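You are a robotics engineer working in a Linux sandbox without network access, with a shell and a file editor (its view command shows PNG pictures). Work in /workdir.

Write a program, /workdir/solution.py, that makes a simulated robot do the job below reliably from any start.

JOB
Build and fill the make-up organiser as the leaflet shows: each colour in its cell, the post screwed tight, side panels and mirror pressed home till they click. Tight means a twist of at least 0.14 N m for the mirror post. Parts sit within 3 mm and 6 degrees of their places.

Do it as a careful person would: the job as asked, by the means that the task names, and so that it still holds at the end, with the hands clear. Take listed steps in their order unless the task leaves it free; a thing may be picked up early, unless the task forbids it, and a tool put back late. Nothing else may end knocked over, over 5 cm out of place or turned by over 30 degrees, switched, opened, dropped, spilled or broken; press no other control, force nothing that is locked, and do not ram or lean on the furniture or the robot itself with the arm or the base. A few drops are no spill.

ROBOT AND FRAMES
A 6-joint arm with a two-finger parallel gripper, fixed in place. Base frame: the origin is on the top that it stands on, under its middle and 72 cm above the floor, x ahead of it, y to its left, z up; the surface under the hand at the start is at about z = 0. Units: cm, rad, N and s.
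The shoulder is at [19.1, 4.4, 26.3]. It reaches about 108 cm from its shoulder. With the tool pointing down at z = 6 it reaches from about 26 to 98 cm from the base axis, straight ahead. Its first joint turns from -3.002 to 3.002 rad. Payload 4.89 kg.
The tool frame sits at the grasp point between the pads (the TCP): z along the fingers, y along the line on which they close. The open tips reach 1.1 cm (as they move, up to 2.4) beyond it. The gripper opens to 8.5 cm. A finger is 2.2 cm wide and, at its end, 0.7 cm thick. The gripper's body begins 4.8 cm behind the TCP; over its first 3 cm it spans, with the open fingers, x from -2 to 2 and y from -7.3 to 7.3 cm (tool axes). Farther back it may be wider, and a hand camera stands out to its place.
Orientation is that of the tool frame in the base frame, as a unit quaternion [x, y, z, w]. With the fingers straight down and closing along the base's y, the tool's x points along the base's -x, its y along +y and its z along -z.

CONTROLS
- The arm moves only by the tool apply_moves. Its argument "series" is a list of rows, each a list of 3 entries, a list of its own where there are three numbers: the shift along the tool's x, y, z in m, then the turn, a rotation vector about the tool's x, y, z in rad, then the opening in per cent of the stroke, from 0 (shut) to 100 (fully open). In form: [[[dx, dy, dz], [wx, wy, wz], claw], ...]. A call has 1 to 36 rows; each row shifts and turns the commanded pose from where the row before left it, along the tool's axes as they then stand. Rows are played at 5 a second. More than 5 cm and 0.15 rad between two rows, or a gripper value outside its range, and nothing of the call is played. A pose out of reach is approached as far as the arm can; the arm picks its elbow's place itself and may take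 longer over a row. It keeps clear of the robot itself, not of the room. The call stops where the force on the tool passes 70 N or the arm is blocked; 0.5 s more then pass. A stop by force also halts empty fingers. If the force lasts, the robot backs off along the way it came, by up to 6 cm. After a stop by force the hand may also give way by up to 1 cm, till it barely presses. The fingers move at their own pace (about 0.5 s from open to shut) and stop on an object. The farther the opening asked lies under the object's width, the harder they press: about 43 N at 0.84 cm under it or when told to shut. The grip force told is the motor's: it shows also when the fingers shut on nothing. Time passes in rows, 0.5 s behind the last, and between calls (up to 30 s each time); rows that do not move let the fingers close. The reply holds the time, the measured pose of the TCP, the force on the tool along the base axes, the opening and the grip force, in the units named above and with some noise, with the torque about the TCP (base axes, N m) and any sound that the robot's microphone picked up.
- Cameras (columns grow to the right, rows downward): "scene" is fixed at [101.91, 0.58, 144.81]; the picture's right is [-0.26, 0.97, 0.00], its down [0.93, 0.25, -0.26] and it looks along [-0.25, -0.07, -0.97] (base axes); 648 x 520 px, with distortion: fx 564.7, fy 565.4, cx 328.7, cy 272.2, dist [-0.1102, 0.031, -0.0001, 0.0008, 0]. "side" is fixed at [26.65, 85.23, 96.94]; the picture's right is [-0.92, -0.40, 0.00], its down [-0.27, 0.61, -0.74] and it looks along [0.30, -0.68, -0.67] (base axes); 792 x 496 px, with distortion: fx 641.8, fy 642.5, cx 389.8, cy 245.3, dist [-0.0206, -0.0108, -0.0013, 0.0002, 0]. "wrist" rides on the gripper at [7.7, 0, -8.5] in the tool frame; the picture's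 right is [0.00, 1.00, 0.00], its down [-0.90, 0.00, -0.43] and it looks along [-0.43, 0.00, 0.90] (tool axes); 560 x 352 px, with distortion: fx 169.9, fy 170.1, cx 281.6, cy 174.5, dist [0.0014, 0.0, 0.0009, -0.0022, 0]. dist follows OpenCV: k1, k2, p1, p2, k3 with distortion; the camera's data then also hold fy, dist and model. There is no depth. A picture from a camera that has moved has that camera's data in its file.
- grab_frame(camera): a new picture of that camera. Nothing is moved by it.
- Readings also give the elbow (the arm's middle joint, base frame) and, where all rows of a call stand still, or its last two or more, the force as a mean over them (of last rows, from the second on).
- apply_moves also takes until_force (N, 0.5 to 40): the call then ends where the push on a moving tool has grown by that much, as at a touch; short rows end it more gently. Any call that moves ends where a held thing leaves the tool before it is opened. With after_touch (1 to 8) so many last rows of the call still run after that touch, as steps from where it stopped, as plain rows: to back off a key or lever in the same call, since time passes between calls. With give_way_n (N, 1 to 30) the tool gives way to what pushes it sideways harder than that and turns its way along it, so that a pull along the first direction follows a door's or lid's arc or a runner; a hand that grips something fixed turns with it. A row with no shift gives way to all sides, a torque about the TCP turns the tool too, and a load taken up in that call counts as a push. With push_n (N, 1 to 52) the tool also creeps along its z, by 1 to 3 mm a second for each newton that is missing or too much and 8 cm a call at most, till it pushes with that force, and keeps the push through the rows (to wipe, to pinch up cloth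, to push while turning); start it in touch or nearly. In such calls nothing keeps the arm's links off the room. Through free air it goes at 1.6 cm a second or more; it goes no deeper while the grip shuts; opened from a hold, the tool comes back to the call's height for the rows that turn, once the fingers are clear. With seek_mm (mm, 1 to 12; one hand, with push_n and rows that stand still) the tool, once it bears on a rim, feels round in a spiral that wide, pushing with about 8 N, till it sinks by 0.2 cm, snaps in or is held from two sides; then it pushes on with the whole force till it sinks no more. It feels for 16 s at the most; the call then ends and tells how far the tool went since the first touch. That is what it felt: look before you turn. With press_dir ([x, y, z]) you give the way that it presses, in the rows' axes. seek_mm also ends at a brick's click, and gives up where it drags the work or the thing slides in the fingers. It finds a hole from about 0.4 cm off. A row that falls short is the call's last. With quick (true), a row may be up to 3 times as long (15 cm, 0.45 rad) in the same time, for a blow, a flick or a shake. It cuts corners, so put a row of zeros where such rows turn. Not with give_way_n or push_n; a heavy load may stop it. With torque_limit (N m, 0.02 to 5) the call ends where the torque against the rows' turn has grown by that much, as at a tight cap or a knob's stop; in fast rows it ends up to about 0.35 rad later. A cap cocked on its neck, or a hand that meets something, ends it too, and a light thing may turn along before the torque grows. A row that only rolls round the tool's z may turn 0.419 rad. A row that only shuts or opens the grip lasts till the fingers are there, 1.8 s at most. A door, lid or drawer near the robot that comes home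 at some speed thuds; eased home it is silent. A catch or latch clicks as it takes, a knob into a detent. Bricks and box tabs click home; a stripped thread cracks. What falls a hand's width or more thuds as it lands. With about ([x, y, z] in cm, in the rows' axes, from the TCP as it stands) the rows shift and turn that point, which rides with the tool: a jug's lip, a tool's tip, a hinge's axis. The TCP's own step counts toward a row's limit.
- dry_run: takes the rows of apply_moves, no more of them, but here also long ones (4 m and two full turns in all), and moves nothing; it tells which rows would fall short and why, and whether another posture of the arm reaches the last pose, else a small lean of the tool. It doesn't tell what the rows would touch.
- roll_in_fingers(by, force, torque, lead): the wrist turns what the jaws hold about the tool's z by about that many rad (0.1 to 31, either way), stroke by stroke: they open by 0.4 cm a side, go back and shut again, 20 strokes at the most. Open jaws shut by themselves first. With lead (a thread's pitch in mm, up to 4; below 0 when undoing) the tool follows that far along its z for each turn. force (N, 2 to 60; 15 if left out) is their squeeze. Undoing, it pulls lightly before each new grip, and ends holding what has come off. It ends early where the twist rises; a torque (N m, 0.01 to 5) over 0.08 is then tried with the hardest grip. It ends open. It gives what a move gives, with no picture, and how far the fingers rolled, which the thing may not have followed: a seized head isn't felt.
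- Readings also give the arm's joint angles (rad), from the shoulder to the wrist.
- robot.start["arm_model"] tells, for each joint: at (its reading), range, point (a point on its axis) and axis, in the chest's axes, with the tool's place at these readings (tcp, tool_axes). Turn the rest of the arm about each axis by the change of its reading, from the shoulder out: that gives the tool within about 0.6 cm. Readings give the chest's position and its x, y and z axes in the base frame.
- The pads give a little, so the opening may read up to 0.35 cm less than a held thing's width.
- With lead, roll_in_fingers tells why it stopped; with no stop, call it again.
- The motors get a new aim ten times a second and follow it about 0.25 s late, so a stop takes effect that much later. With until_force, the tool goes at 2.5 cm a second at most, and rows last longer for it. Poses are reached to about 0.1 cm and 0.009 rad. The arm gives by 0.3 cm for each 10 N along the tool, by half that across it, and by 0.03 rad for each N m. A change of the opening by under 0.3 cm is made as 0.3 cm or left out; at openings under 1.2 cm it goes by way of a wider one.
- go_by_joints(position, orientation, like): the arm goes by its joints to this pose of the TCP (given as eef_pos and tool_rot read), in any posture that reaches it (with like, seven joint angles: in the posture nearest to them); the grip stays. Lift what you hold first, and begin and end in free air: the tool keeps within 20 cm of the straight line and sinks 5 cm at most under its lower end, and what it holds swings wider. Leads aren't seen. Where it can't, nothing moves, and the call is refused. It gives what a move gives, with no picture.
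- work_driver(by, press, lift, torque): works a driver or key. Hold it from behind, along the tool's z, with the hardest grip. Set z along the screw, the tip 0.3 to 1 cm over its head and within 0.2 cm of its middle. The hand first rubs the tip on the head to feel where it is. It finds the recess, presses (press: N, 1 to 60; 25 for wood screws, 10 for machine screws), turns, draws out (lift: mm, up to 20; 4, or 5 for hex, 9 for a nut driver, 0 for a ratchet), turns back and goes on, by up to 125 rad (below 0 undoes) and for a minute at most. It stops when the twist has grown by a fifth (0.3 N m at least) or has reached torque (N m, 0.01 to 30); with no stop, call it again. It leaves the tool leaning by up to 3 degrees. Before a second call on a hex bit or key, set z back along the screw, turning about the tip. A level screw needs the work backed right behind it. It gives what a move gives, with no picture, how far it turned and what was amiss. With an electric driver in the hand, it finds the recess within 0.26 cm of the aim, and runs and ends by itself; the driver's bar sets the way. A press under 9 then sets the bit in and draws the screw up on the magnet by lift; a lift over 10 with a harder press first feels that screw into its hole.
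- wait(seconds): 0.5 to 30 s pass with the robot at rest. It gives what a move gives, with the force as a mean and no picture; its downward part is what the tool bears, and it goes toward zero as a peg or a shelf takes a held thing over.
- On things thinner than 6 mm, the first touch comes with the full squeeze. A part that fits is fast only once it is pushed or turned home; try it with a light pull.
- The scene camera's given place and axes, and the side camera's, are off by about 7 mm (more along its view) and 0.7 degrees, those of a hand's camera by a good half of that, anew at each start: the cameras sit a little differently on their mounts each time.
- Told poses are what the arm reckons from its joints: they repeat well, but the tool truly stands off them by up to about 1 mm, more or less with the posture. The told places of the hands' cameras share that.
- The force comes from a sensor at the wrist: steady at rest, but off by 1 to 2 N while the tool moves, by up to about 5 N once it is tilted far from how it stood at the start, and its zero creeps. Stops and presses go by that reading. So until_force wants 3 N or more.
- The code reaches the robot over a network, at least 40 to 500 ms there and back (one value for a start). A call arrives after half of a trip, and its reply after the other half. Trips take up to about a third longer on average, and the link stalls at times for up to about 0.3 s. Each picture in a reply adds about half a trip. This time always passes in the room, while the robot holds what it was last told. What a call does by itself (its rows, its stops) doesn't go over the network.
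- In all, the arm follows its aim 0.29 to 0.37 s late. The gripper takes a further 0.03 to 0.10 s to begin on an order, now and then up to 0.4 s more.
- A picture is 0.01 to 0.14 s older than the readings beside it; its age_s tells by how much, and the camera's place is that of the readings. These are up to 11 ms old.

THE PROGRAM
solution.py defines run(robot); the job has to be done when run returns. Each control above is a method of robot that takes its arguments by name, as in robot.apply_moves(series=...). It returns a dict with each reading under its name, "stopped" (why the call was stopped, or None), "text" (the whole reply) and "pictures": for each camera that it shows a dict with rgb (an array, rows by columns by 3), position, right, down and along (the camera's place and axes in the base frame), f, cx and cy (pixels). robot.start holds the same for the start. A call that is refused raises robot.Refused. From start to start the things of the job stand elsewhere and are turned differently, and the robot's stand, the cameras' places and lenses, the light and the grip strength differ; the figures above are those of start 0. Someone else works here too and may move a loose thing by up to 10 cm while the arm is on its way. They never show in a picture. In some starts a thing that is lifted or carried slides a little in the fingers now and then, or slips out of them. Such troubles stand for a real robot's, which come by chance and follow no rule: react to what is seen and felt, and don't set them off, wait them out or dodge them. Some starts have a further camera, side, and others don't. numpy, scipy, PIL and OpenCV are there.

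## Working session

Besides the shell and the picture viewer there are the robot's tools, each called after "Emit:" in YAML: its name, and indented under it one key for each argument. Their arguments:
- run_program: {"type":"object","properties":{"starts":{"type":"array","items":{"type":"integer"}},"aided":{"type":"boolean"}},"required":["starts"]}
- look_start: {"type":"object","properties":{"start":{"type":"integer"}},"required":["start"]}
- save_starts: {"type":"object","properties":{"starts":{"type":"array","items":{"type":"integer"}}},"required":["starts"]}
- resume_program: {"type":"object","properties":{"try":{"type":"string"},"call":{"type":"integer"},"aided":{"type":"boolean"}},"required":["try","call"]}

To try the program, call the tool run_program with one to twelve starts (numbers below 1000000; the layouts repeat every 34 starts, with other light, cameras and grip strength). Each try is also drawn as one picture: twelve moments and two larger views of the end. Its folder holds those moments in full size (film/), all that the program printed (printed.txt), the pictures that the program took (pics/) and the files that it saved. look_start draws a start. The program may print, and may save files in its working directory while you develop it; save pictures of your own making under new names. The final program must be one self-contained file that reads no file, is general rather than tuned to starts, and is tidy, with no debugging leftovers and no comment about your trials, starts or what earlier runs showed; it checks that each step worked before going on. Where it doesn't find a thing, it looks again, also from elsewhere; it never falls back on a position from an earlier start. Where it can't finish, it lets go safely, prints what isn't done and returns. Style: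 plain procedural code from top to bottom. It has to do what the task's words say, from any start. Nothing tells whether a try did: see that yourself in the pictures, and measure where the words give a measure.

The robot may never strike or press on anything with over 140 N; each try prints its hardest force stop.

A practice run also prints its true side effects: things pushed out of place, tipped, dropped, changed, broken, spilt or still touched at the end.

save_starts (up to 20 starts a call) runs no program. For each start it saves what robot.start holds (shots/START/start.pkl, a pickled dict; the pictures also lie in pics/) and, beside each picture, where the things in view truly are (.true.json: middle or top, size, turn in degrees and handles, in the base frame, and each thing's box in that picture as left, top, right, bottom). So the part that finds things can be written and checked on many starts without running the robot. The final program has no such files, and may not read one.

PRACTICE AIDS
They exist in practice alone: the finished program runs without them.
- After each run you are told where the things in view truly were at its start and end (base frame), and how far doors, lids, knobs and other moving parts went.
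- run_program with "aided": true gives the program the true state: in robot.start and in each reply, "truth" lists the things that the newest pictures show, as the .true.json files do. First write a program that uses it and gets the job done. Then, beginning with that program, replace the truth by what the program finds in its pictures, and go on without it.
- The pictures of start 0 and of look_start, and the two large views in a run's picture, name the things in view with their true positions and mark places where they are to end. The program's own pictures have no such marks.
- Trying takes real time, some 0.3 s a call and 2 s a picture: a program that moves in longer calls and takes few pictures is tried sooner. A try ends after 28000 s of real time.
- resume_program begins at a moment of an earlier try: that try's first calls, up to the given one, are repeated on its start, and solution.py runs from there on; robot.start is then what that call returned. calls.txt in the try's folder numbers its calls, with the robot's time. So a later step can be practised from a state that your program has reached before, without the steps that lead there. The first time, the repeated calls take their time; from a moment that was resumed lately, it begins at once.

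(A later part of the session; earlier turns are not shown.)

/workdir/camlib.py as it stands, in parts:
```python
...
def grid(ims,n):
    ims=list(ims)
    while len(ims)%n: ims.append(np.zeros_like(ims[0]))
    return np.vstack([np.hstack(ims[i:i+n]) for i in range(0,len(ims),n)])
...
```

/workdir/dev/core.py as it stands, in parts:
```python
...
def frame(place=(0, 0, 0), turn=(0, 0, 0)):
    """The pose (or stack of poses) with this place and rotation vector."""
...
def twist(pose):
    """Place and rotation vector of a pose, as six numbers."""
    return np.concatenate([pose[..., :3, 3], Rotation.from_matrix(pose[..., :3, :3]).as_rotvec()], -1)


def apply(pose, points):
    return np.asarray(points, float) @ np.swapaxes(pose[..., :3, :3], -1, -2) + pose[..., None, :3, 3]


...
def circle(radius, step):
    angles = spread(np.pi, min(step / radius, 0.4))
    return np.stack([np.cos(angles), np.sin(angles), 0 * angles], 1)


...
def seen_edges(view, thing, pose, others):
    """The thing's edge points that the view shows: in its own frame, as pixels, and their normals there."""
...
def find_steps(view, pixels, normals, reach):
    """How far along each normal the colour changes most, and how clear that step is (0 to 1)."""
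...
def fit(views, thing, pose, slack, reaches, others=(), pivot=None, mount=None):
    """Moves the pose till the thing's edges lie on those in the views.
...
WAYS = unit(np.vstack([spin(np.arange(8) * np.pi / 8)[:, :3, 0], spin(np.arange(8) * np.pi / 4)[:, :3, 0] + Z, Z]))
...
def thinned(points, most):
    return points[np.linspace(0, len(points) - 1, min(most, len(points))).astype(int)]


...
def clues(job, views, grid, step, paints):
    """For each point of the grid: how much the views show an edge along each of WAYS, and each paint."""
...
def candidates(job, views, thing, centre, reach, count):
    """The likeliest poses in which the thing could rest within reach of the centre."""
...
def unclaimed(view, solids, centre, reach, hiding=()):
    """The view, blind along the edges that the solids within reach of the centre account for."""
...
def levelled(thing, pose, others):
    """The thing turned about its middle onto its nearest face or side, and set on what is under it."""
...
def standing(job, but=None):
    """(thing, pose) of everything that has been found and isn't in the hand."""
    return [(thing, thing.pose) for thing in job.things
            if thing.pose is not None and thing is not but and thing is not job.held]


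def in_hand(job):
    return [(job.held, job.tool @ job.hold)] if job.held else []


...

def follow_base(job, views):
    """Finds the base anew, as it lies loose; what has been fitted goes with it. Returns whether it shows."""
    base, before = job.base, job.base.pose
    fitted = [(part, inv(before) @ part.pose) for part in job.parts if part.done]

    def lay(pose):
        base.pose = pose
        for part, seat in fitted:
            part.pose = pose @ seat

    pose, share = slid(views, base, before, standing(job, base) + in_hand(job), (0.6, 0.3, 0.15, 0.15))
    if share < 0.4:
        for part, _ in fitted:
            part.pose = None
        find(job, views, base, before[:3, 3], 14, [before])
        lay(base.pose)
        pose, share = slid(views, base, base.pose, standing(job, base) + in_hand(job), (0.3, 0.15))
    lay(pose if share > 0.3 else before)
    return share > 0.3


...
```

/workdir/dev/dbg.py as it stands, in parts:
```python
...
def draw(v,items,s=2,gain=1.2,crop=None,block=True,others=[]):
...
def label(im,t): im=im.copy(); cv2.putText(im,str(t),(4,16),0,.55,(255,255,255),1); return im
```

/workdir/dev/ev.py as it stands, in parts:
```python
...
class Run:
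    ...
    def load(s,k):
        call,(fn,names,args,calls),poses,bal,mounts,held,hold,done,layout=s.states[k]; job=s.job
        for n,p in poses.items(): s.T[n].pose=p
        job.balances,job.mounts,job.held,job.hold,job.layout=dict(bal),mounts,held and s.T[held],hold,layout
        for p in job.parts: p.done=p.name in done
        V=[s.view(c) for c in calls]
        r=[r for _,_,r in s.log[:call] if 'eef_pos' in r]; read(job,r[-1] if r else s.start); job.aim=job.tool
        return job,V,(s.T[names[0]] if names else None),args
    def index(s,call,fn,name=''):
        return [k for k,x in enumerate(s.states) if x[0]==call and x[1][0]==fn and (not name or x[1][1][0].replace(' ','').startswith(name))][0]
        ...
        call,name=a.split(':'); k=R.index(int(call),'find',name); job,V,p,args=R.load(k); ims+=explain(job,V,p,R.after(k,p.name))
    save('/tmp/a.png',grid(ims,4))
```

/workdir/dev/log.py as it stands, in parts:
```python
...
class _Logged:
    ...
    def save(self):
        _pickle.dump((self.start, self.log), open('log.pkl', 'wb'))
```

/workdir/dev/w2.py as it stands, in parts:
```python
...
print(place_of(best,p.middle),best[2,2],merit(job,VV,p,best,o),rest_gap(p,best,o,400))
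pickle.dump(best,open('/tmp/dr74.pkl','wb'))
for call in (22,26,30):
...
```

```bash
cd /workdir/runs; for d in 018_start*; do echo "$d: survey weak: $(awk '$1==22 && $3=="find"' $d/trace.txt | sed -E 's/^ *[0-9]+ +[0-9]+ +find ([a-z ]+) ([0-9.]+).*/\2 \1/' | awk '$1<0.3{printf "%s; ",$0}')"; awk '$3=="plan"{exit} $1>22 && $3=="find"' $d/trace.txt | sed -E 's/^ *([0-9]+) +[0-9]+ +find ([a-z ]+) ([0-9.]+).*/\1:\2 \3/' | tr '\n' ',' ; echo; done; grep -B8 -A3 '!!' 018_start70/trace.txt | cut -c1-130 | head -90
```

```text
018_start54: survey weak: 

018_start70: survey weak: 0.27 pink bottle; 0.29 right board; 0.29 drawer; 
27:drawer 0.35,31:pink bottle 0.49,
018_start71: survey weak: 

018_start72: survey weak: 

018_start73: survey weak: 

018_start74: survey weak: 0.12 drawer; 
26:drawer 0.15,30:drawer 0.16,34:drawer 0.18,38:drawer 0.11,42:drawer 0.11,46:drawer 0.41,50:drawer 0.07,54:drawer 0.20,58:drawer 0.09,
018_start76: survey weak: 

018_start77: survey weak: 

018_start78: survey weak: 

018_start79: survey weak: 

  88   238  base True [-0.03 -0.01 -0.01]
  92   247  feel 8 short 1.92 miss [ 0.01 -0.08  0.19] F [-2.2 -1.6  4.8] 
  95   251  base True [-0.01  0.01  0.01]
  98   259  feel 8 short 2.11 miss [-0.01  0.13  0.15] F [-3.   3.3  3.7] 
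 101   263  base True [ 0.03 -0.02 -0.  ]
 105   272  feel 8 short 2.08 miss [0.08 0.07 0.13] F [-0.7  0.9  4.2] 
 108   276  base True [-0.02  0.03 -0.01]
 111   283  feel 8 short 2.09 miss [ 0.03 -0.02  0.16] F [-1.7  0.7  5.1] 
 112   286 !! insert it does not go in
 116   295  feel 4 short 0.82 miss [ 0.13 -0.03  0.14] F [-0.3  0.   2.4] 
 124   308  base True [ 0.07 -0.01 -0.  ]
 124   308  find left short divider 0.56 [0.15 0.  ] [ -9.38 -12.44   0.06]  0s
--
 154   366  base True [ 0.01 -0.01 -0.01]
 158   375  feel 8 short 2.06 miss [ 0.02 -0.06  0.27] F [-2.7 -2.2  5.3] 
 161   379  base True [-0.01 -0.03 -0.  ]
 165   388  feel 8 short 2.33 miss [ 0.12 -0.03  0.3 ] F [ 0.8 -0.1  7.2] 
 168   391  base True [0.   0.01 0.  ]
 171   399  feel 8 short 2.26 miss [0.05 0.01 0.15] F [-0.6  0.4  3.3] 
 174   403  base True [-0.03  0.02  0.  ]
 178   411  feel 8 short 2.23 miss [ 0.03 -0.02  0.3 ] F [-2.5  0.7  6.9] 
 179   414 !! insert it does not go in
 183   424  feel 4 short 0.82 miss [ 0.07 -0.06  0.15] F [0.2 0.3 2.6] 
 191   437  base True [0.08 0.   0.  ]
 191   437  find left short divider 0.54 [0.12 0.01] [ -9.39 -12.56   0.03]  4s
--
 222   499  base True [-0.02  0.01  0.  ]
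 226   508  feel 8 short 2.10 miss [ 0.06 -0.09  0.24] F [-3.1 -0.4  6.8] 
 229   512  base True [-0.01 -0.02  0.  ]
 232   519  feel 8 short 2.35 miss [ 0.13 -0.08  0.15] F [0.3 0.2 3.3] 
 235   523  base True [0.04 0.01 0.  ]
 239   532  feel 8 short 2.29 miss [ 0.06 -0.01  0.3 ] F [-2.6  0.5  7.8] 
 242   536  base True [-0.02 -0.01 -0.  ]
 246   544  feel 8 short 2.24 miss [0.04 0.   0.26] F [-2.9  0.8  7.2] 
 247   547 !! insert it does not go in
 251   557  feel 4 short 0.81 miss [ 0.15 -0.03  0.14] F [-0.1 -0.1  2.7] 
 259   570  base True [0.08 0.02 0.  ]
 259   570  find left short divider 0.54 [0.11 0.  ] [ -9.47 -12.68   0.05]  4s
--
 339   732  base True [ 0.01  0.06 -0.  ]
 346   744  feel 8 short 0.24 miss [0.01 0.03 0.34] F [-1.3  0.   4.9] 
 348   746  pressed True [0.6, 0.5, 3.2, 5.8, 11.3, 6.2]
 351   751 == right side panel done
 351   751  plan 0.42 final 6 0 [3.5 0.  0.2] 0s
 355   758  find top panel 0.48 [0.08 0.  ] [ 26.11 -16.43   0.68] up 0.99 3s
 355   758  plan 0.41 final 6 0 [3.5 0.  0.2] 0s
 357   768  feel 6 short 0.22 miss [0.   0.05 0.21] F [ 0.2 -0.4 -0.1] snap
 358   770 !! take stopped in row 1: the held thing left the tool; the commanded pose is now the measured one
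 363   779  find top panel 0.51 [0.64 0.08] [ 25.89 -16.96   0.5 ] up 0.99 3s
 363   779  plan 0.51 final 9 0 [0.   0.   0.15] 0s
 367   789  find top panel 0.50 [0.08 0.02] [ 25.87 -16.95   0.58] up 0.99 3s
```

```bash
cd /workdir/dev; cat data.py; ls labels; sed -n '/== top panel done/,/!!/p' ../runs/018_start54/trace.txt | cut -c1-130 | head -16
```

```text
from dbg import *
import core, replay
STARTS=[34,35,41,46,50,56,60,61,66,67]
ORDER=['base','long divider','left short divider','right short divider','red bottle','pink bottle','orange bottle','blue bottle','teal bottle','yellow bottle','top panel','drawer','ring dish','brush cup','left side panel','right side panel']
class Data:
    def __init__(s,run,n):
        d='/workdir/runs/%03d_start%d'%(run,n); s.n=n
        s.start,s.log=pickle.load(open(d+'/log.pkl','rb'))
        s.marks=pickle.load(open(d+'/marks.pkl','rb')) if run==12 else None
        s.job=new_job(Record(start=s.start)); s.T={t.name:t for t in s.job.things}
    def view(s,call):
        job=s.job; r=[r for _,_,r in s.log[:call] if 'eef_pos' in r]; read(job,r[-1] if r else s.start); job.aim=job.tool
        c=s.log[call-1][1]['camera']; return new_view(job,c,s.log[call-1][2]['pictures'][c])
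    def frames(s,upto=None): return [i+1 for i,x in enumerate(s.log[:upto]) if x[0]=='grab_frame']
    def truths(s):
        out={}
        for r in [s.start]+[r for _,_,r in s.log]:
            for t in r.get('truth') or []:
                k=[k for k in out if k[0]==t['name'] and (norm(np.subtract(k[1],t['centre']))<1 or t['name']=='organiser base')]
                out[k[0] if k else (t['name'],tuple(t['centre']))]=t
        return list(out.values())
def labelled(n):
    D=Data(12,n); D.true,D.job.mounts,D.job.balances=pickle.load(open('/workdir/dev/labels/%d.pkl'%n,'rb'))
    for k,p in D.true.items(): D.T[k].pose=p
    D.job.layout=D.true['leaflet']; return D
def viewsets(D):
    fr=D.frames(); end=D.marks[0][1]; sv=[f for f in fr if f<=end][-6:]
    right=[sv[0],sv[1],sv[5]]; left=[sv[3],sv[4],sv[2]]; out=[]
    for p in D.job.parts: out.append(('survey',p.name,left if p.board.side<0 else right))
    for kind,call,what in D.marks[1:]:
        fs=[f for f in fr if f<=call][-2:]
        if kind=='odd': what=min(D.job.parts,key=lambda p:norm(place_of(D.true[p.name],p.middle)-what['centre'])).name
        out.append((kind,what,fs))
    return out
34.pkl
35.pkl
41.pkl
46.pkl
50.pkl
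56.pkl
60.pkl
61.pkl
66.pkl
67.pkl
 157   329 == top panel done
 157   329  plan 0.43 final 30 30 [ 0.   -1.25  1.42] 0s
 161   336  find drawer 0.40 [0.15 0.01] [ 41.11 -12.73   0.89]  4s
 161   336  plan 0.62 final 45 45 [ 0.   -1.06  1.56] 0s
 163   347  feel 6 short 0.05 miss [0.06 0.11 0.06] F [0.1 0.7 0. ] 
 164   348  took True 5.64 44.2
 169   358  base True [-0.28 -0.04 -0.4 ]
 172   365  feel 3.5 short 2.76 miss [ 0.06  0.11 -0.03] F [ 1.9  1.7 -0.5] 
 175   369  base True [0.03 0.12 0.06]
 178   376  feel 3.5 short 2.87 miss [ 0.08  0.1  -0.06] F [ 3.   1.9 -0.4] 
 181   380  base True [-0.    0.   -0.03]
 184   387  feel 3.5 short 2.81 miss [ 0.05  0.12 -0.06] F [ 2.4  2.6 -0.7] 
 187   391  base True [0.05 0.07 0.1 ]
 190   398  feel 3.5 short 2.89 miss [ 0.08  0.11 -0.02] F [ 2.9  3.5 -0.4] 
 193   401  base True [ 0.04 -0.02  0.01]
 197   410  feel 3.5 short 2.76 miss [0.03 0.11 0.06] F [ 1.9  2.1 -0.8] 
```

```bash
cd /workdir/dev; cat > w3.py <<'E'
from ev import *
ims=[]
for run,n,calls in ((18,54,(169,209-3,222)),(18,70,(88,))):
  R=Run(run,n)
  for call in calls:
    k=R.index(call,'follow_base'); job,V,_,_=R.load(k); b=job.base; o=standing(job,b)+in_hand(job); after=R.states[k+1][2]['base']
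    for q in (b.pose,after)[:2 if call==169 else 1]:
        v=V[-1]; pts,px,nm=seen_edges(v,b,q,o); off,w=find_steps(v,px,nm,2); s=1.6
        im=cv2.resize(np.clip(v.soft*1.15,0,255).astype(np.uint8),None,fx=s,fy=s,interpolation=cv2.INTER_CUBIC)
        for a,o_,w_ in zip((px+.5)*s-.5,off,w): cv2.circle(im,tuple(np.round(a).astype(int)),1,(0,255,0) if abs(o_)<.9 and w_>.3 else (255,0,0),-1)
        ims.append(label(im,'%d %d share %.2f'%(n,call,fit(V,b,q,np.full(6,1e-4),[0],o)[1])))
save('/tmp/a.png',grid([ims[0],ims[1],ims[3],ims[4]],2))
E
python w3.py; sed -n '/== long divider done/,/== right short divider done/p' ../runs/018_start70/trace.txt | grep -v 'base True' | cut -c1-120
```

```text
  56   168 == long divider done
  56   168  plan 0.17 final 0 0 [1.9 0.  1.4] 0s
  60   179  find left short divider 0.53 [0.17 0.  ] [-38.33  -0.5    0.86]  3s
  60   179  plan 0.14 final 0 0 [1.9 0.  1.4] 0s
  62   189  feel 6 short 0.10 miss [0.03 0.03 0.1 ] F [ 0.1 -0.1  0.5] 
  63   190  took True 0.4 25.0
  72   210  feel 8 short 2.27 miss [ 0.08 -0.01  0.26] F [-2.8  1.   6.8] 
  78   222  feel 8 short 2.26 miss [0.1  0.03 0.14] F [-0.4  0.3  3.5] 
  85   235  feel 8 short 2.24 miss [0.09 0.   0.3 ] F [-2.   0.7  6.5] 
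  92   247  feel 8 short 1.92 miss [ 0.01 -0.08  0.19] F [-2.2 -1.6  4.8] 
  98   259  feel 8 short 2.11 miss [-0.01  0.13  0.15] F [-3.   3.3  3.7] 
 105   272  feel 8 short 2.08 miss [0.08 0.07 0.13] F [-0.7  0.9  4.2] 
 111   283  feel 8 short 2.09 miss [ 0.03 -0.02  0.16] F [-1.7  0.7  5.1] 
 112   286 !! insert it does not go in
 116   295  feel 4 short 0.82 miss [ 0.13 -0.03  0.14] F [-0.3  0.   2.4] 
 124   308  find left short divider 0.56 [0.15 0.  ] [ -9.38 -12.44   0.06]  0s
 124   308  plan 0.02 final 0 0 [1.9 0.  1.4] 0s
 128   315  find left short divider 0.59 [0.05 0.  ] [ -9.37 -12.39   0.02]  0s
 128   315  plan 0.00 final 0 0 [1.9 0.  1.4] 0s
 130   322  feel 6 short 0.09 miss [ 0.04 -0.07  0.09] F [-0.2 -0.2  0. ] 
 131   324  took True 0.4 25.1
 139   339  feel 8 short 2.29 miss [ 0.06 -0.04  0.27] F [-2.6  0.1  7.3] 
 145   350  feel 8 short 2.32 miss [0.09 0.01 0.13] F [-2.1  0.6  5. ] 
 151   362  feel 8 short 2.31 miss [ 0.06 -0.01  0.17] F [-0.7  0.   4. ] 
 158   375  feel 8 short 2.06 miss [ 0.02 -0.06  0.27] F [-2.7 -2.2  5.3] 
 165   388  feel 8 short 2.33 miss [ 0.12 -0.03  0.3 ] F [ 0.8 -0.1  7.2] 
 171   399  feel 8 short 2.26 miss [0.05 0.01 0.15] F [-0.6  0.4  3.3] 
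 178   411  feel 8 short 2.23 miss [ 0.03 -0.02  0.3 ] F [-2.5  0.7  6.9] 
 179   414 !! insert it does not go in
 183   424  feel 4 short 0.82 miss [ 0.07 -0.06  0.15] F [0.2 0.3 2.6] 
 191   437  find left short divider 0.54 [0.12 0.01] [ -9.39 -12.56   0.03]  4s
 191   437  plan 0.02 final 0 0 [1.9 0.  1.4] 0s
 195   447  find left short divider 0.61 [0.04 0.  ] [ -9.39 -12.54   0.03]  1s
 195   447  plan 0.00 final 0 0 [1.9 0.  1.4] 0s
 197   455  feel 6 short 0.05 miss [0.13 0.   0.05] F [0.3 0.1 0. ] 
 198   456  took True 0.4 25.2
 206   472  feel 8 short 2.32 miss [0.08 0.01 0.27] F [-2.4  0.   7. ] 
 213   484  feel 8 short 2.38 miss [ 0.11 -0.07  0.29] F [-1.7  0.5  7.3] 
 219   495  feel 8 short 2.30 miss [ 0.09 -0.03  0.16] F [-1.7  1.7  5.5] 
 226   508  feel 8 short 2.10 miss [ 0.06 -0.09  0.24] F [-3.1 -0.4  6.8] 
 232   519  feel 8 short 2.35 miss [ 0.13 -0.08  0.15] F [0.3 0.2 3.3] 
 239   532  feel 8 short 2.29 miss [ 0.06 -0.01  0.3 ] F [-2.6  0.5  7.8] 
 246   544  feel 8 short 2.24 miss [0.04 0.   0.26] F [-2.9  0.8  7.2] 
 247   547 !! insert it does not go in
 251   557  feel 4 short 0.81 miss [ 0.15 -0.03  0.14] F [-0.1 -0.1  2.7] 
 259   570  find left short divider 0.54 [0.11 0.  ] [ -9.47 -12.68   0.05]  4s
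 259   570  plan 0.02 final 0 0 [1.9 0.  1.4] 0s
 263   580  find left short divider 0.59 [0.04 0.  ] [ -9.42 -12.65   0.04]  0s
 263   580  plan 0.00 final 0 0 [1.9 0.  1.4] 0s
 266   588  feel 6 short 0.01 miss [-0.03 -0.04  0.01] F [-0.2  0.3  0.3] 
 267   590  took True 0.4 25.1
 278   609  feel 8 short 1.38 miss [-0.05  0.02  0.03] F [-0.4  1.1  0.1] 
 285   618  find left short divider 0.40 [0. 0.] [-10.03  -2.03   1.4 ]  5s
 285   618 == left short divider done
 285   618  plan 0.14 final 0 0 [1.9 0.  1.4] 0s
 289   628  find right short divider 0.35 [0.16 0.01] [-21.33  -0.29   0.95]  4s
 289   628  plan 0.14 final 0 0 [1.9 0.  1.4] 0s
 291   639  feel 6 short 0.17 miss [-0.07 -0.03  0.17] F [-0.6 -0.3 -0.2] 
 292   640  took True 0.4 24.8
 298   655  feel 8 short 0.26 miss [-0.03  0.01  0.26] F [-0.8  2.6  0.9] 
 306   664 == right short divider done
```

View /tmp/a.png

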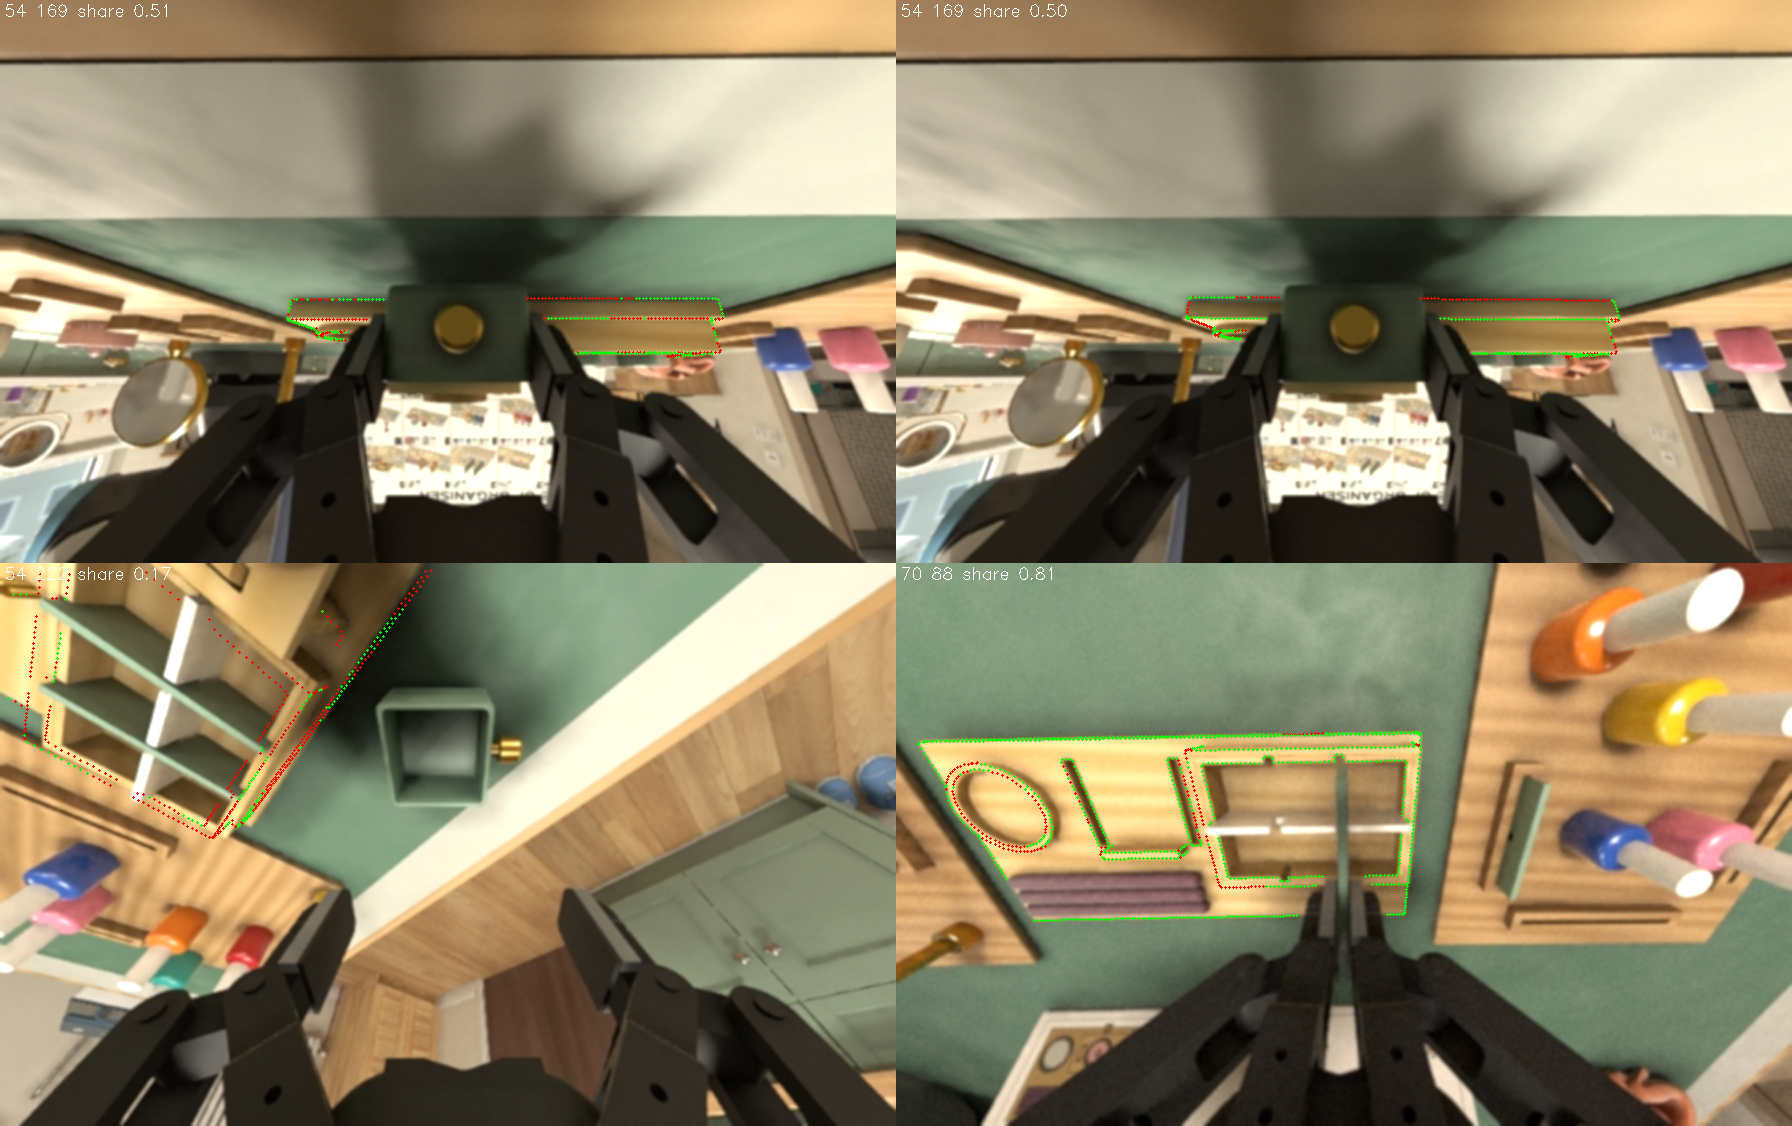

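```bash
cd /workdir/dev; cat > n2.py <<'E'
import glob,re,numpy as np,collections
R=np.array([[-.707,.707],[-.707,-.707]]); cnt=collections.defaultdict(collections.Counter)
for f in sorted(glob.glob('/workdir/runs/01[4-8]_*/trace.txt')):
    seq=[]
    for l in open(f):
        m=re.search(r'feel (8|3.5) short (\S+) miss \[(.*?)\] F \[(.*?)\]',l)
        if m:
            F=np.array(m[4].split(),float); seq.append('%.2f(%.1f %.1f %.1f)'%(float(m[2]),*(R@F[:2]),F[2]))
        m=re.search(r'== (.*) done|!! (.*)',l)
        if m:
            if seq and m[1]: cnt[m[1].split()[-1] if 'divider' not in m[1] else m[1].replace('left ','').replace('right ','')][len(seq)]+=1
            if len(seq)>1 and '017' not in f and not('018_start70' in f): print(f[14:25],(m[1] or '!!'+m[2])[:18],*seq)
            seq=[]
for k,v in cnt.items(): print(k,dict(v))
E
python n2.py
```

```text
014_start17 right short divide 2.14(2.0 -4.5 6.5) 2.11(-0.1 -3.5 6.4) 2.21(2.5 -1.2 3.6) 2.05(1.3 -0.4 5.1) 0.13(2.3 -2.0 2.3)
014_start17 right side panel 0.72(0.4 -2.0 7.3) 0.74(0.4 -2.8 7.7) 0.91(0.8 1.6 8.3) 0.86(0.6 -0.6 6.2) 0.21(0.5 0.2 6.0)
014_start3/ left side panel 0.72(1.6 2.3 7.2) 0.75(0.3 1.1 3.9) 0.80(2.5 1.6 4.5) 0.24(0.8 -0.1 6.1)
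014_start3/ right side panel 0.73(0.9 0.1 3.4) 0.74(1.0 -2.4 3.2) 0.92(0.0 0.6 3.3) 0.86(0.8 -2.8 3.7) 0.24(1.7 0.3 6.0)
014_start46 long divider 2.10(5.7 -0.1 7.4) 0.13(1.1 -0.4 4.6)
014_start46 right short divide 2.17(2.1 0.6 4.4) 0.25(-0.2 3.0 2.9)
014_start46 right side panel 0.69(2.5 -0.6 7.9) 0.69(0.7 -0.1 4.4) 0.87(0.8 -0.5 4.7) 0.65(0.3 -0.6 3.8) 0.77(2.0 -0.1 3.3) 0.17(0.5 -0.1 6.6)
014_start50 right short divide 2.28(1.6 0.9 7.1) 2.22(1.5 2.9 6.9) 2.32(2.6 -1.9 3.7) 1.38(-0.3 0.4 1.0)
014_start50 !!insert it does n 2.71(-0.8 -5.0 -0.5) 2.57(0.7 -4.7 -0.1) 2.72(-0.1 -1.6 -0.2) 2.71(0.6 -4.2 0.6) 2.66(-0.5 -3.5 0.5) 2.83(0.8 -3.5 0.3)
014_start50 drawer 2.85(-1.0 -4.9 0.0) -0.05(0.0 -0.7 -0.1)
014_start60 right side panel 0.96(1.3 -0.6 6.9) 0.93(0.3 -0.4 4.1) 0.15(1.1 -1.1 -3.4)
014_start60 drawer 2.27(-1.8 -0.9 -0.6) 2.78(0.6 -2.7 -0.3) 2.13(2.1 -1.6 0.0) -0.05(0.5 -0.5 -0.2)
014_start61 left short divider 2.29(-0.1 2.9 6.6) 2.48(-1.2 4.2 4.9) 2.18(0.1 -3.2 3.2) 2.27(0.8 -0.0 4.9) 1.25(-1.7 -1.3 3.8)
014_start66 drawer 2.71(0.7 -6.8 -0.1) 2.61(0.8 -5.9 0.5) 2.62(-0.4 -3.6 0.0) -0.01(-0.0 -0.3 -0.2)
014_start67 left short divider 2.26(1.3 0.2 4.9) 2.16(0.1 2.9 4.9) 2.33(-0.2 -2.5 7.2) 0.16(3.7 -2.0 5.0)
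014_start67 left side panel 0.83(1.1 1.3 7.1) 0.86(0.5 0.5 3.3) 0.91(0.8 2.0 8.6) 0.22(1.1 0.7 5.7)
014_start67 drawer 1.21(1.3 -0.4 0.2) -0.05(0.1 -1.0 -0.1)
016_start10 long divider 2.04(3.4 -1.7 4.8) 2.26(-0.3 -0.0 5.7) 2.20(2.2 0.5 3.4) 1.30(0.4 -0.1 0.4)
016_start11 right side panel 0.74(1.5 -2.2 3.6) 0.23(1.6 0.8 6.1)
016_start11 !!insert it does n 2.97(-0.4 -3.0 -0.5) 4.12(0.5 -3.0 0.3) 4.17(-0.2 -1.6 0.2) 4.13(-0.2 -2.2 -0.5) 4.13(0.2 -1.9 0.4) 4.08(0.1 -3.2 0.4) 4.09(0.4 -1.8 0.4)
016_start11 drawer 2.86(0.0 -4.9 -1.1) 3.09(0.4 -3.5 0.3) 3.03(0.4 -2.5 0.0) -0.00(-2.5 -1.8 -0.4)
016_start13 long divider 2.13(2.1 -0.1 3.7) 0.12(0.8 -0.4 3.6)
016_start13 left side panel 0.75(1.7 1.6 7.4) 0.23(1.6 0.5 6.0)
016_start14 left short divider 2.09(0.7 2.8 3.7) 0.13(0.8 -0.4 2.6)
016_start14 drawer 2.30(0.4 -0.4 -0.7) 4.14(0.6 -2.8 -0.4) -0.07(0.7 -0.8 -0.3)
016_start15 left side panel 0.81(1.3 1.3 7.6) 0.25(1.4 0.1 7.6)
016_start18 !!insert it does n 2.31(1.5 0.2 4.4) 2.25(2.1 0.8 5.3) 2.22(1.8 -0.1 7.2) 2.30(1.0 0.6 4.2) 2.12(1.7 -0.8 4.6) 2.22(-0.2 1.1 4.8) 2.17(0.4 0.7 3.5)
016_start19 left side panel 0.90(0.8 1.1 8.0) 0.21(0.1 -0.6 3.4)
016_start19 right side panel 0.91(1.6 1.7 8.1) 0.75(-0.9 -2.8 3.2) 0.72(-0.6 0.8 3.7) 0.89(0.6 0.6 3.3) 0.19(1.1 0.5 6.1)
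016_start19 drawer 2.22(0.4 -0.4 -0.6) -0.04(0.1 -0.4 0.2)
016_start19 brush cup 0.69(-2.9 2.9 4.8) 0.09(-2.1 -0.2 3.8)
016_start2/ drawer 0.93(-0.2 -1.6 2.7) -0.04(0.3 0.0 0.4)
016_start4/ right short divide 2.35(0.8 -0.3 4.5) 2.35(0.5 0.6 4.0) 2.29(2.1 0.9 7.4) 0.16(0.5 -0.4 3.2)
016_start4/ right side panel 0.89(-0.1 0.6 3.3) 0.89(0.1 0.4 3.2) 0.87(0.6 0.5 4.4) 0.88(0.6 0.1 4.0) 0.20(0.4 -0.3 3.0)
016_start4/ drawer 2.15(1.6 -0.5 -0.3) 2.84(-0.1 -3.9 0.5) 2.77(0.8 -3.0 1.0) -0.02(0.6 -0.4 0.1)
016_start5/ right side panel 0.71(1.2 -0.2 4.9) 0.23(2.1 0.5 4.3)
016_start5/ drawer 3.09(-0.2 -3.3 0.4) 3.03(0.0 -2.1 -0.2) -0.00(0.1 -0.4 0.0)
016_start8/ long divider 2.03(1.6 0.1 3.6) 1.15(4.1 1.8 2.1)
016_start8/ right short divide 2.16(2.3 1.6 7.3) 0.16(0.9 0.5 1.9)
016_start8/ left side panel 0.71(1.0 0.4 3.3) 0.22(0.8 0.6 8.1)
016_start8/ !!insert it does n 0.72(1.5 -0.2 7.4) 0.71(0.3 0.1 3.9) 0.88(2.1 -1.9 3.7) 0.88(-2.3 -2.1 3.9) 1.12(-0.1 -0.2 3.3) 0.68(-2.1 1.8 3.5) 1.06(2.3 -0.1 4.4)
016_start8/ mirror post 1.29(0.4 -0.6 3.4) 0.49(4.1 1.8 4.3)
018_start54 right side panel 0.71(1.3 -1.6 7.2) 0.25(0.4 -0.1 3.2)
018_start54 !!insert it does n 2.76(-0.1 -2.5 -0.5) 2.87(-0.8 -3.5 -0.4) 2.81(0.1 -3.5 -0.7) 2.89(0.4 -4.5 -0.4) 2.76(0.1 -2.8 -0.8) 2.82(-0.6 -2.3 0.9) 2.78(0.4 -2.9 0.5)
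018_start71 ring dish 0.54(-0.4 1.5 3.6) 0.42(1.4 1.1 5.6)
018_start72 left short divider 2.25(1.8 1.3 7.0) 1.39(-0.1 2.7 1.7)
018_start72 right short divide 2.27(1.3 0.4 7.6) 0.13(-0.4 0.8 2.5)
018_start72 right side panel 0.75(1.6 3.7 8.8) 0.26(0.4 0.1 3.8)
018_start72 top panel 1.17(2.3 0.7 8.1) 1.17(0.6 0.6 3.6) 0.17(-2.7 -0.8 4.2)
018_start72 drawer 2.50(-0.7 -0.4 -0.3) -0.01(0.0 -0.7 -0.3)
018_start74 left side panel 0.71(2.2 1.8 7.5) 0.23(0.9 0.5 5.9)
018_start74 right side panel 0.71(1.2 -2.6 7.2) 0.28(0.9 0.6 4.9)
018_start76 left side panel 0.75(1.6 1.8 7.8) 0.28(0.5 0.5 5.8)
018_start77 long divider 2.06(2.8 0.4 5.2) 0.10(-0.4 0.4 2.0)
018_start77 drawer 2.31(0.9 0.1 0.1) 2.98(0.8 -5.9 0.1) 2.35(-0.2 -0.1 -0.9) 2.99(-0.2 -3.2 0.3) -0.05(-0.3 -0.3 0.2)
018_start78 right short divide 2.32(0.8 2.8 3.3) 0.18(0.8 0.6 3.7)
long divider {1: 33, 2: 5, 4: 2}
short divider {1: 51, 5: 2, 2: 6, 4: 3}
panel {1: 76, 5: 5, 4: 4, 6: 1, 3: 2, 2: 13, 7: 1}
drawer {1: 17, 2: 5, 4: 4, 3: 2, 5: 2}
bottle {1: 172}
cup {1: 26, 2: 1}
dish {1: 26, 2: 1}
post {1: 32, 2: 1}
mirror {1: 31, 3: 1, 2: 1}
```

```bash
cd /workdir/dev; cat > n3.py <<'E'
from ev import *
def show(run,n,a,b,name,xy):
    R=Run(run,n)
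    for i in range(a,b):
        nm,kw,r=R.log[i-1]
        if nm!='apply_moves': continue
        k=max(k for k,x in enumerate(R.states) if x[0]<=i+3); st=R.states[k]; base=st[2]['base']; hold=st[6]
        T=frame(r['eef_pos'],Rotation.from_quat(r['tool_rot']).as_rotvec()); q=inv(base)@T@hold
        home=[p for p in R.job.parts if p.name==name][0]; e=min((twist(q@inv(h)@frame(h[:3,3])) for h in home.home@home.turns),key=lambda t:norm(t[3:]))
        print(i,len(kw['series']),'U' if 'until_force' in kw else ' ',(q[:3,3]-home.home[:3,3]).round(2),np.degrees(e[3:]).round(1),(np.array(r['contact_force'])@base[:3,:3]).round(1))
show(18,70,65,113,'left short divider',0); print(); show(18,70,268,279,'left short divider',0)
E
python n3.py
```

```text
65 28   [0.08 0.03 5.86] [ 0.1 -0.1  0.2] [-0.7 -0.3  0. ]
66 2   [0.06 0.02 5.35] [ 0.1 -0.1  0.2] [-0.4 -0.2  0.6]
67 1   [-0.03 -0.01  5.22] [ 0.  -0.1 -0.3] [-0.1  0.1  0.2]
69 2   [-0.03 -0.01  5.23] [ 0.  -0.1 -0.3] [-0.3 -0.   0.5]
70 23 U [-0.12 -0.15  2.16] [-0.1 -0.1 -0.3] [-0.   0.1  0.9]
71 2   [-0.12 -0.16  2.15] [-0.3 -0.  -0.4] [0.6 0.6 2.8]
72 2   [-0.07 -0.09  2.14] [-0.6 -0.1 -0.5] [2.4 1.3 7.3]
73 8   [-0.03 -0.05  4.9 ] [-0.3 -0.  -0.4] [-0.1 -0.1 -0.7]
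74 2   [-0.   -0.05  5.2 ] [-0.3 -0.  -0.4] [-0.2  0.5 -0.2]
76 2   [-0.06  0.05  5.18] [-0.3 -0.  -0.4] [-0.3  0.4 -0.4]
77 23 U [-0.06  0.01  2.13] [-0.4  0.  -0.4] [-0.6 -0.   1.2]
78 2   [-0.07  0.02  2.12] [-0.4  0.  -0.4] [0.2 0.5 3.1]
79 8   [-0.07  0.14  5.1 ] [-0.3  0.  -0.4] [-0.5  0.1 -0.1]
80 2   [-0.1   0.    5.16] [-0.3  0.  -0.4] [-0.3  0.3 -0.2]
82 2   [-0.02 -0.15  5.19] [-0.3  0.  -0.4] [-0.1  0.6  0. ]
83 23 U [-0.05 -0.22  2.11] [-0.7 -0.1 -0.2] [-0.4 -0.   0.7]
84 2   [-0.05 -0.22  2.12] [-0.4  0.2 -0.3] [0.6 0.4 3.1]
85 2   [-0.08 -0.24  2.12] [-0.7  0.2 -0.3] [1.8 1.6 6.5]
86 8   [-0.06 -0.11  4.89] [-0.2  0.2 -0.3] [-0.3 -0.  -0.4]
87 2   [-0.1  -0.03  5.15] [-0.2  0.2 -0.3] [-0.4  0.1 -0.6]
89 2   [ 0.01 -0.01  5.15] [-0.2  0.2 -0.3] [-0.4 -0.1 -0.4]
90 23 U [-0.   -0.01  1.89] [-0.1  0.1 -0.3] [-0.2 -0.1 -0.1]
91 2   [ 0.03 -0.02  1.85] [-0.5  0.1 -0.2] [-0.   1.6  2.4]
92 2   [0.06 0.01 1.79] [-0.6  0.2 -0.1] [-0.   2.5  4.4]
93 8   [ 0.11 -0.03  5.03] [-0.4  0.1 -0.1] [-0.4  0.1 -0.2]
94 2   [-0.01  0.    5.23] [-0.4  0.1 -0.1] [-0.2 -0.2 -0.3]
96 2   [-0.16 -0.02  5.19] [-0.2  0.1 -0.1] [-0.1 -0.1 -0.3]
97 23 U [-0.04 -0.11  1.98] [-0.4 -0.3 -0.5] [2.9 1.1 1.6]
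98 2   [-0.01 -0.1   1.97] [-0.4 -0.4 -0.5] [ 4.3 -0.3  3.4]
99 8   [-0.2  -0.08  5.03] [-0.3  0.  -0.4] [-0.4  0.4  0. ]
100 2   [-0.09 -0.01  5.24] [-0.3  0.  -0.4] [-0.4  0.1  0.1]
102 2   [0.02 0.24 5.24] [-0.3  0.  -0.4] [-0.4 -0.   0.1]
103 23 U [-0.01  0.15  2.1 ] [-0.3  0.  -0.4] [-0.1 -0.6  0.9]
104 2   [-0.01  0.16  2.11] [-0.2 -0.  -0.4] [ 0.4 -0.2  2.8]
105 2   [-0.02  0.11  1.95] [-0.6 -0.1 -0.3] [ 0.7 -0.1  4.3]
106 8   [0.   0.23 5.1 ] [-0.3  0.  -0.3] [-0.6 -0.1 -0.6]
107 2   [-0.04  0.    5.18] [-0.3  0.  -0.3] [-0.3  0.1 -0.3]
109 2   [-0.04 -0.23  5.18] [-0.3  0.  -0.3] [-0.4  0.6 -0.6]
110 23 U [-0.07 -0.27  1.94] [-0.5  0.  -0.2] [0.  0.  0.7]
111 2   [-0.06 -0.28  1.95] [-0.5  0.1 -0.1] [1.3 1.3 4.5]
112 8   [-0.07 -0.25  5.08] [-0.2  0.3 -0.2] [-0.4  0.1 -0.7]

268 6   [  0.61 -10.76   1.19] [-0.   0.2 -0.3] [-0.1 -0.5  0.2]
269 11   [0.03 0.04 5.78] [-0.   0.2 -0.3] [-0.3 -0.4  0.2]
270 2   [0.04 0.04 5.23] [-0.   0.2 -0.3] [-0.6 -0.3  0.5]
272 2   [-0.03 -0.03  5.21] [0.1 0.1 0.2] [-0.3 -0.   0.5]
273 23 U [-0.05 -0.02  1.97] [-0.3  0.1  0.4] [-0.   1.  -0.2]
274 2   [-0.01 -0.04  1.87] [-0.   0.2  0.1] [-0.1 -0.1  0.2]
275 2   [-0.04 -0.    1.72] [-0.   0.2  0.1] [0.  0.1 0.7]
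276 2   [-0.03 -0.02  1.54] [-0.   0.2  0.1] [-0.1  0.1  0.5]
277 2   [-0.04 -0.01  1.44] [0.1 0.1 0.3] [1.7 1.7 1.7]
278 2   [-0.04 -0.02  1.24] [-0.   0.2  0.2] [ 0.8 -0.5  0.6]
```

```bash
cd /workdir/dev; cat > w4.py <<'E'
from ev import *
R=Run(18,74); best=pickle.load(open('/tmp/dr74.pkl','rb')); ims=[]
def comps(job,bare,p,q,step=.5):
    pts,ways=(thinned(s,70) for s in p.edges); out=[]
    def sg(P,ch):
        P=np.round(P/step)*step; g=P[:,None,None,:]+np.array([[[0,0,0],[step,0,0]],[[0,step,0],[step,step,0]]])[None]
        s=clues(job,bare,g,step,['sage','brass']); return s[ch,np.arange(len(P)),0,0].mean()
    out.append(sg(apply(q,pts),np.abs(ways@q[:3,:3].T@WAYS.T).argmax(1)))
    for k,paint in enumerate(['sage','brass']):
        P=thinned(p.points[(p.paints==paint)&(p.normals@q[2,:3]>-.3)],24); out.append(sg(apply(q,P),len(WAYS)+k))
    return np.round(out,2)
for call in (22,26):
    job,V,p,args=R.load(R.index(call,'find','drawer')); o=standing(job,p); centre,reach=args[:2]
    bare=[unclaimed(v,o,centre,1.4*reach) for v in V]; C=candidates(job,bare,p,centre,reach,30)
    print(call,'true',comps(job,bare,p,best),'lev',comps(job,bare,p,levelled(p,best,o)),[comps(job,bare,p,q).tolist() for q in C[::4]])
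    for v in V[:2]: ims.append(draw(v,[(p,q) for q in C[::3]],s=1.6,block=False))
save('/tmp/a.png',grid(ims,2))
E
python w4.py
```

```text
22 true [0.17 0.77 0.03] lev [0.11 0.78 0.08] [[0.09000000357627869, 0.5199999809265137, 0.75], [0.07000000029802322, 0.7200000286102295, 0.28999999165534973], [0.05000000074505806, 0.6399999856948853, 0.6100000143051147], [0.12999999523162842, 0.47999998927116394, 0.4300000071525574], [0.10000000149011612, 0.7200000286102295, 0.25999999046325684], [0.03999999910593033, 0.5799999833106995, 0.4399999976158142], [0.07999999821186066, 0.4300000071525574, 0.30000001192092896], [0.07999999821186066, 0.5400000214576721, 0.4000000059604645]]
26 true [0.18 0.75 0.  ] lev [0.12 0.75 0.  ] [[0.05000000074505806, 0.75, 0.699999988079071], [0.07000000029802322, 0.6299999952316284, 0.6899999976158142], [0.029999999329447746, 0.6499999761581421, 0.47999998927116394], [0.05999999865889549, 0.5, 0.5799999833106995], [0.05000000074505806, 0.550000011920929, 0.6200000047683716], [0.05999999865889549, 0.7200000286102295, 0.28999999165534973], [0.07000000029802322, 0.4000000059604645, 0.3799999952316284], [0.11999999731779099, 0.4000000059604645, 0.36000001430511475]]
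```

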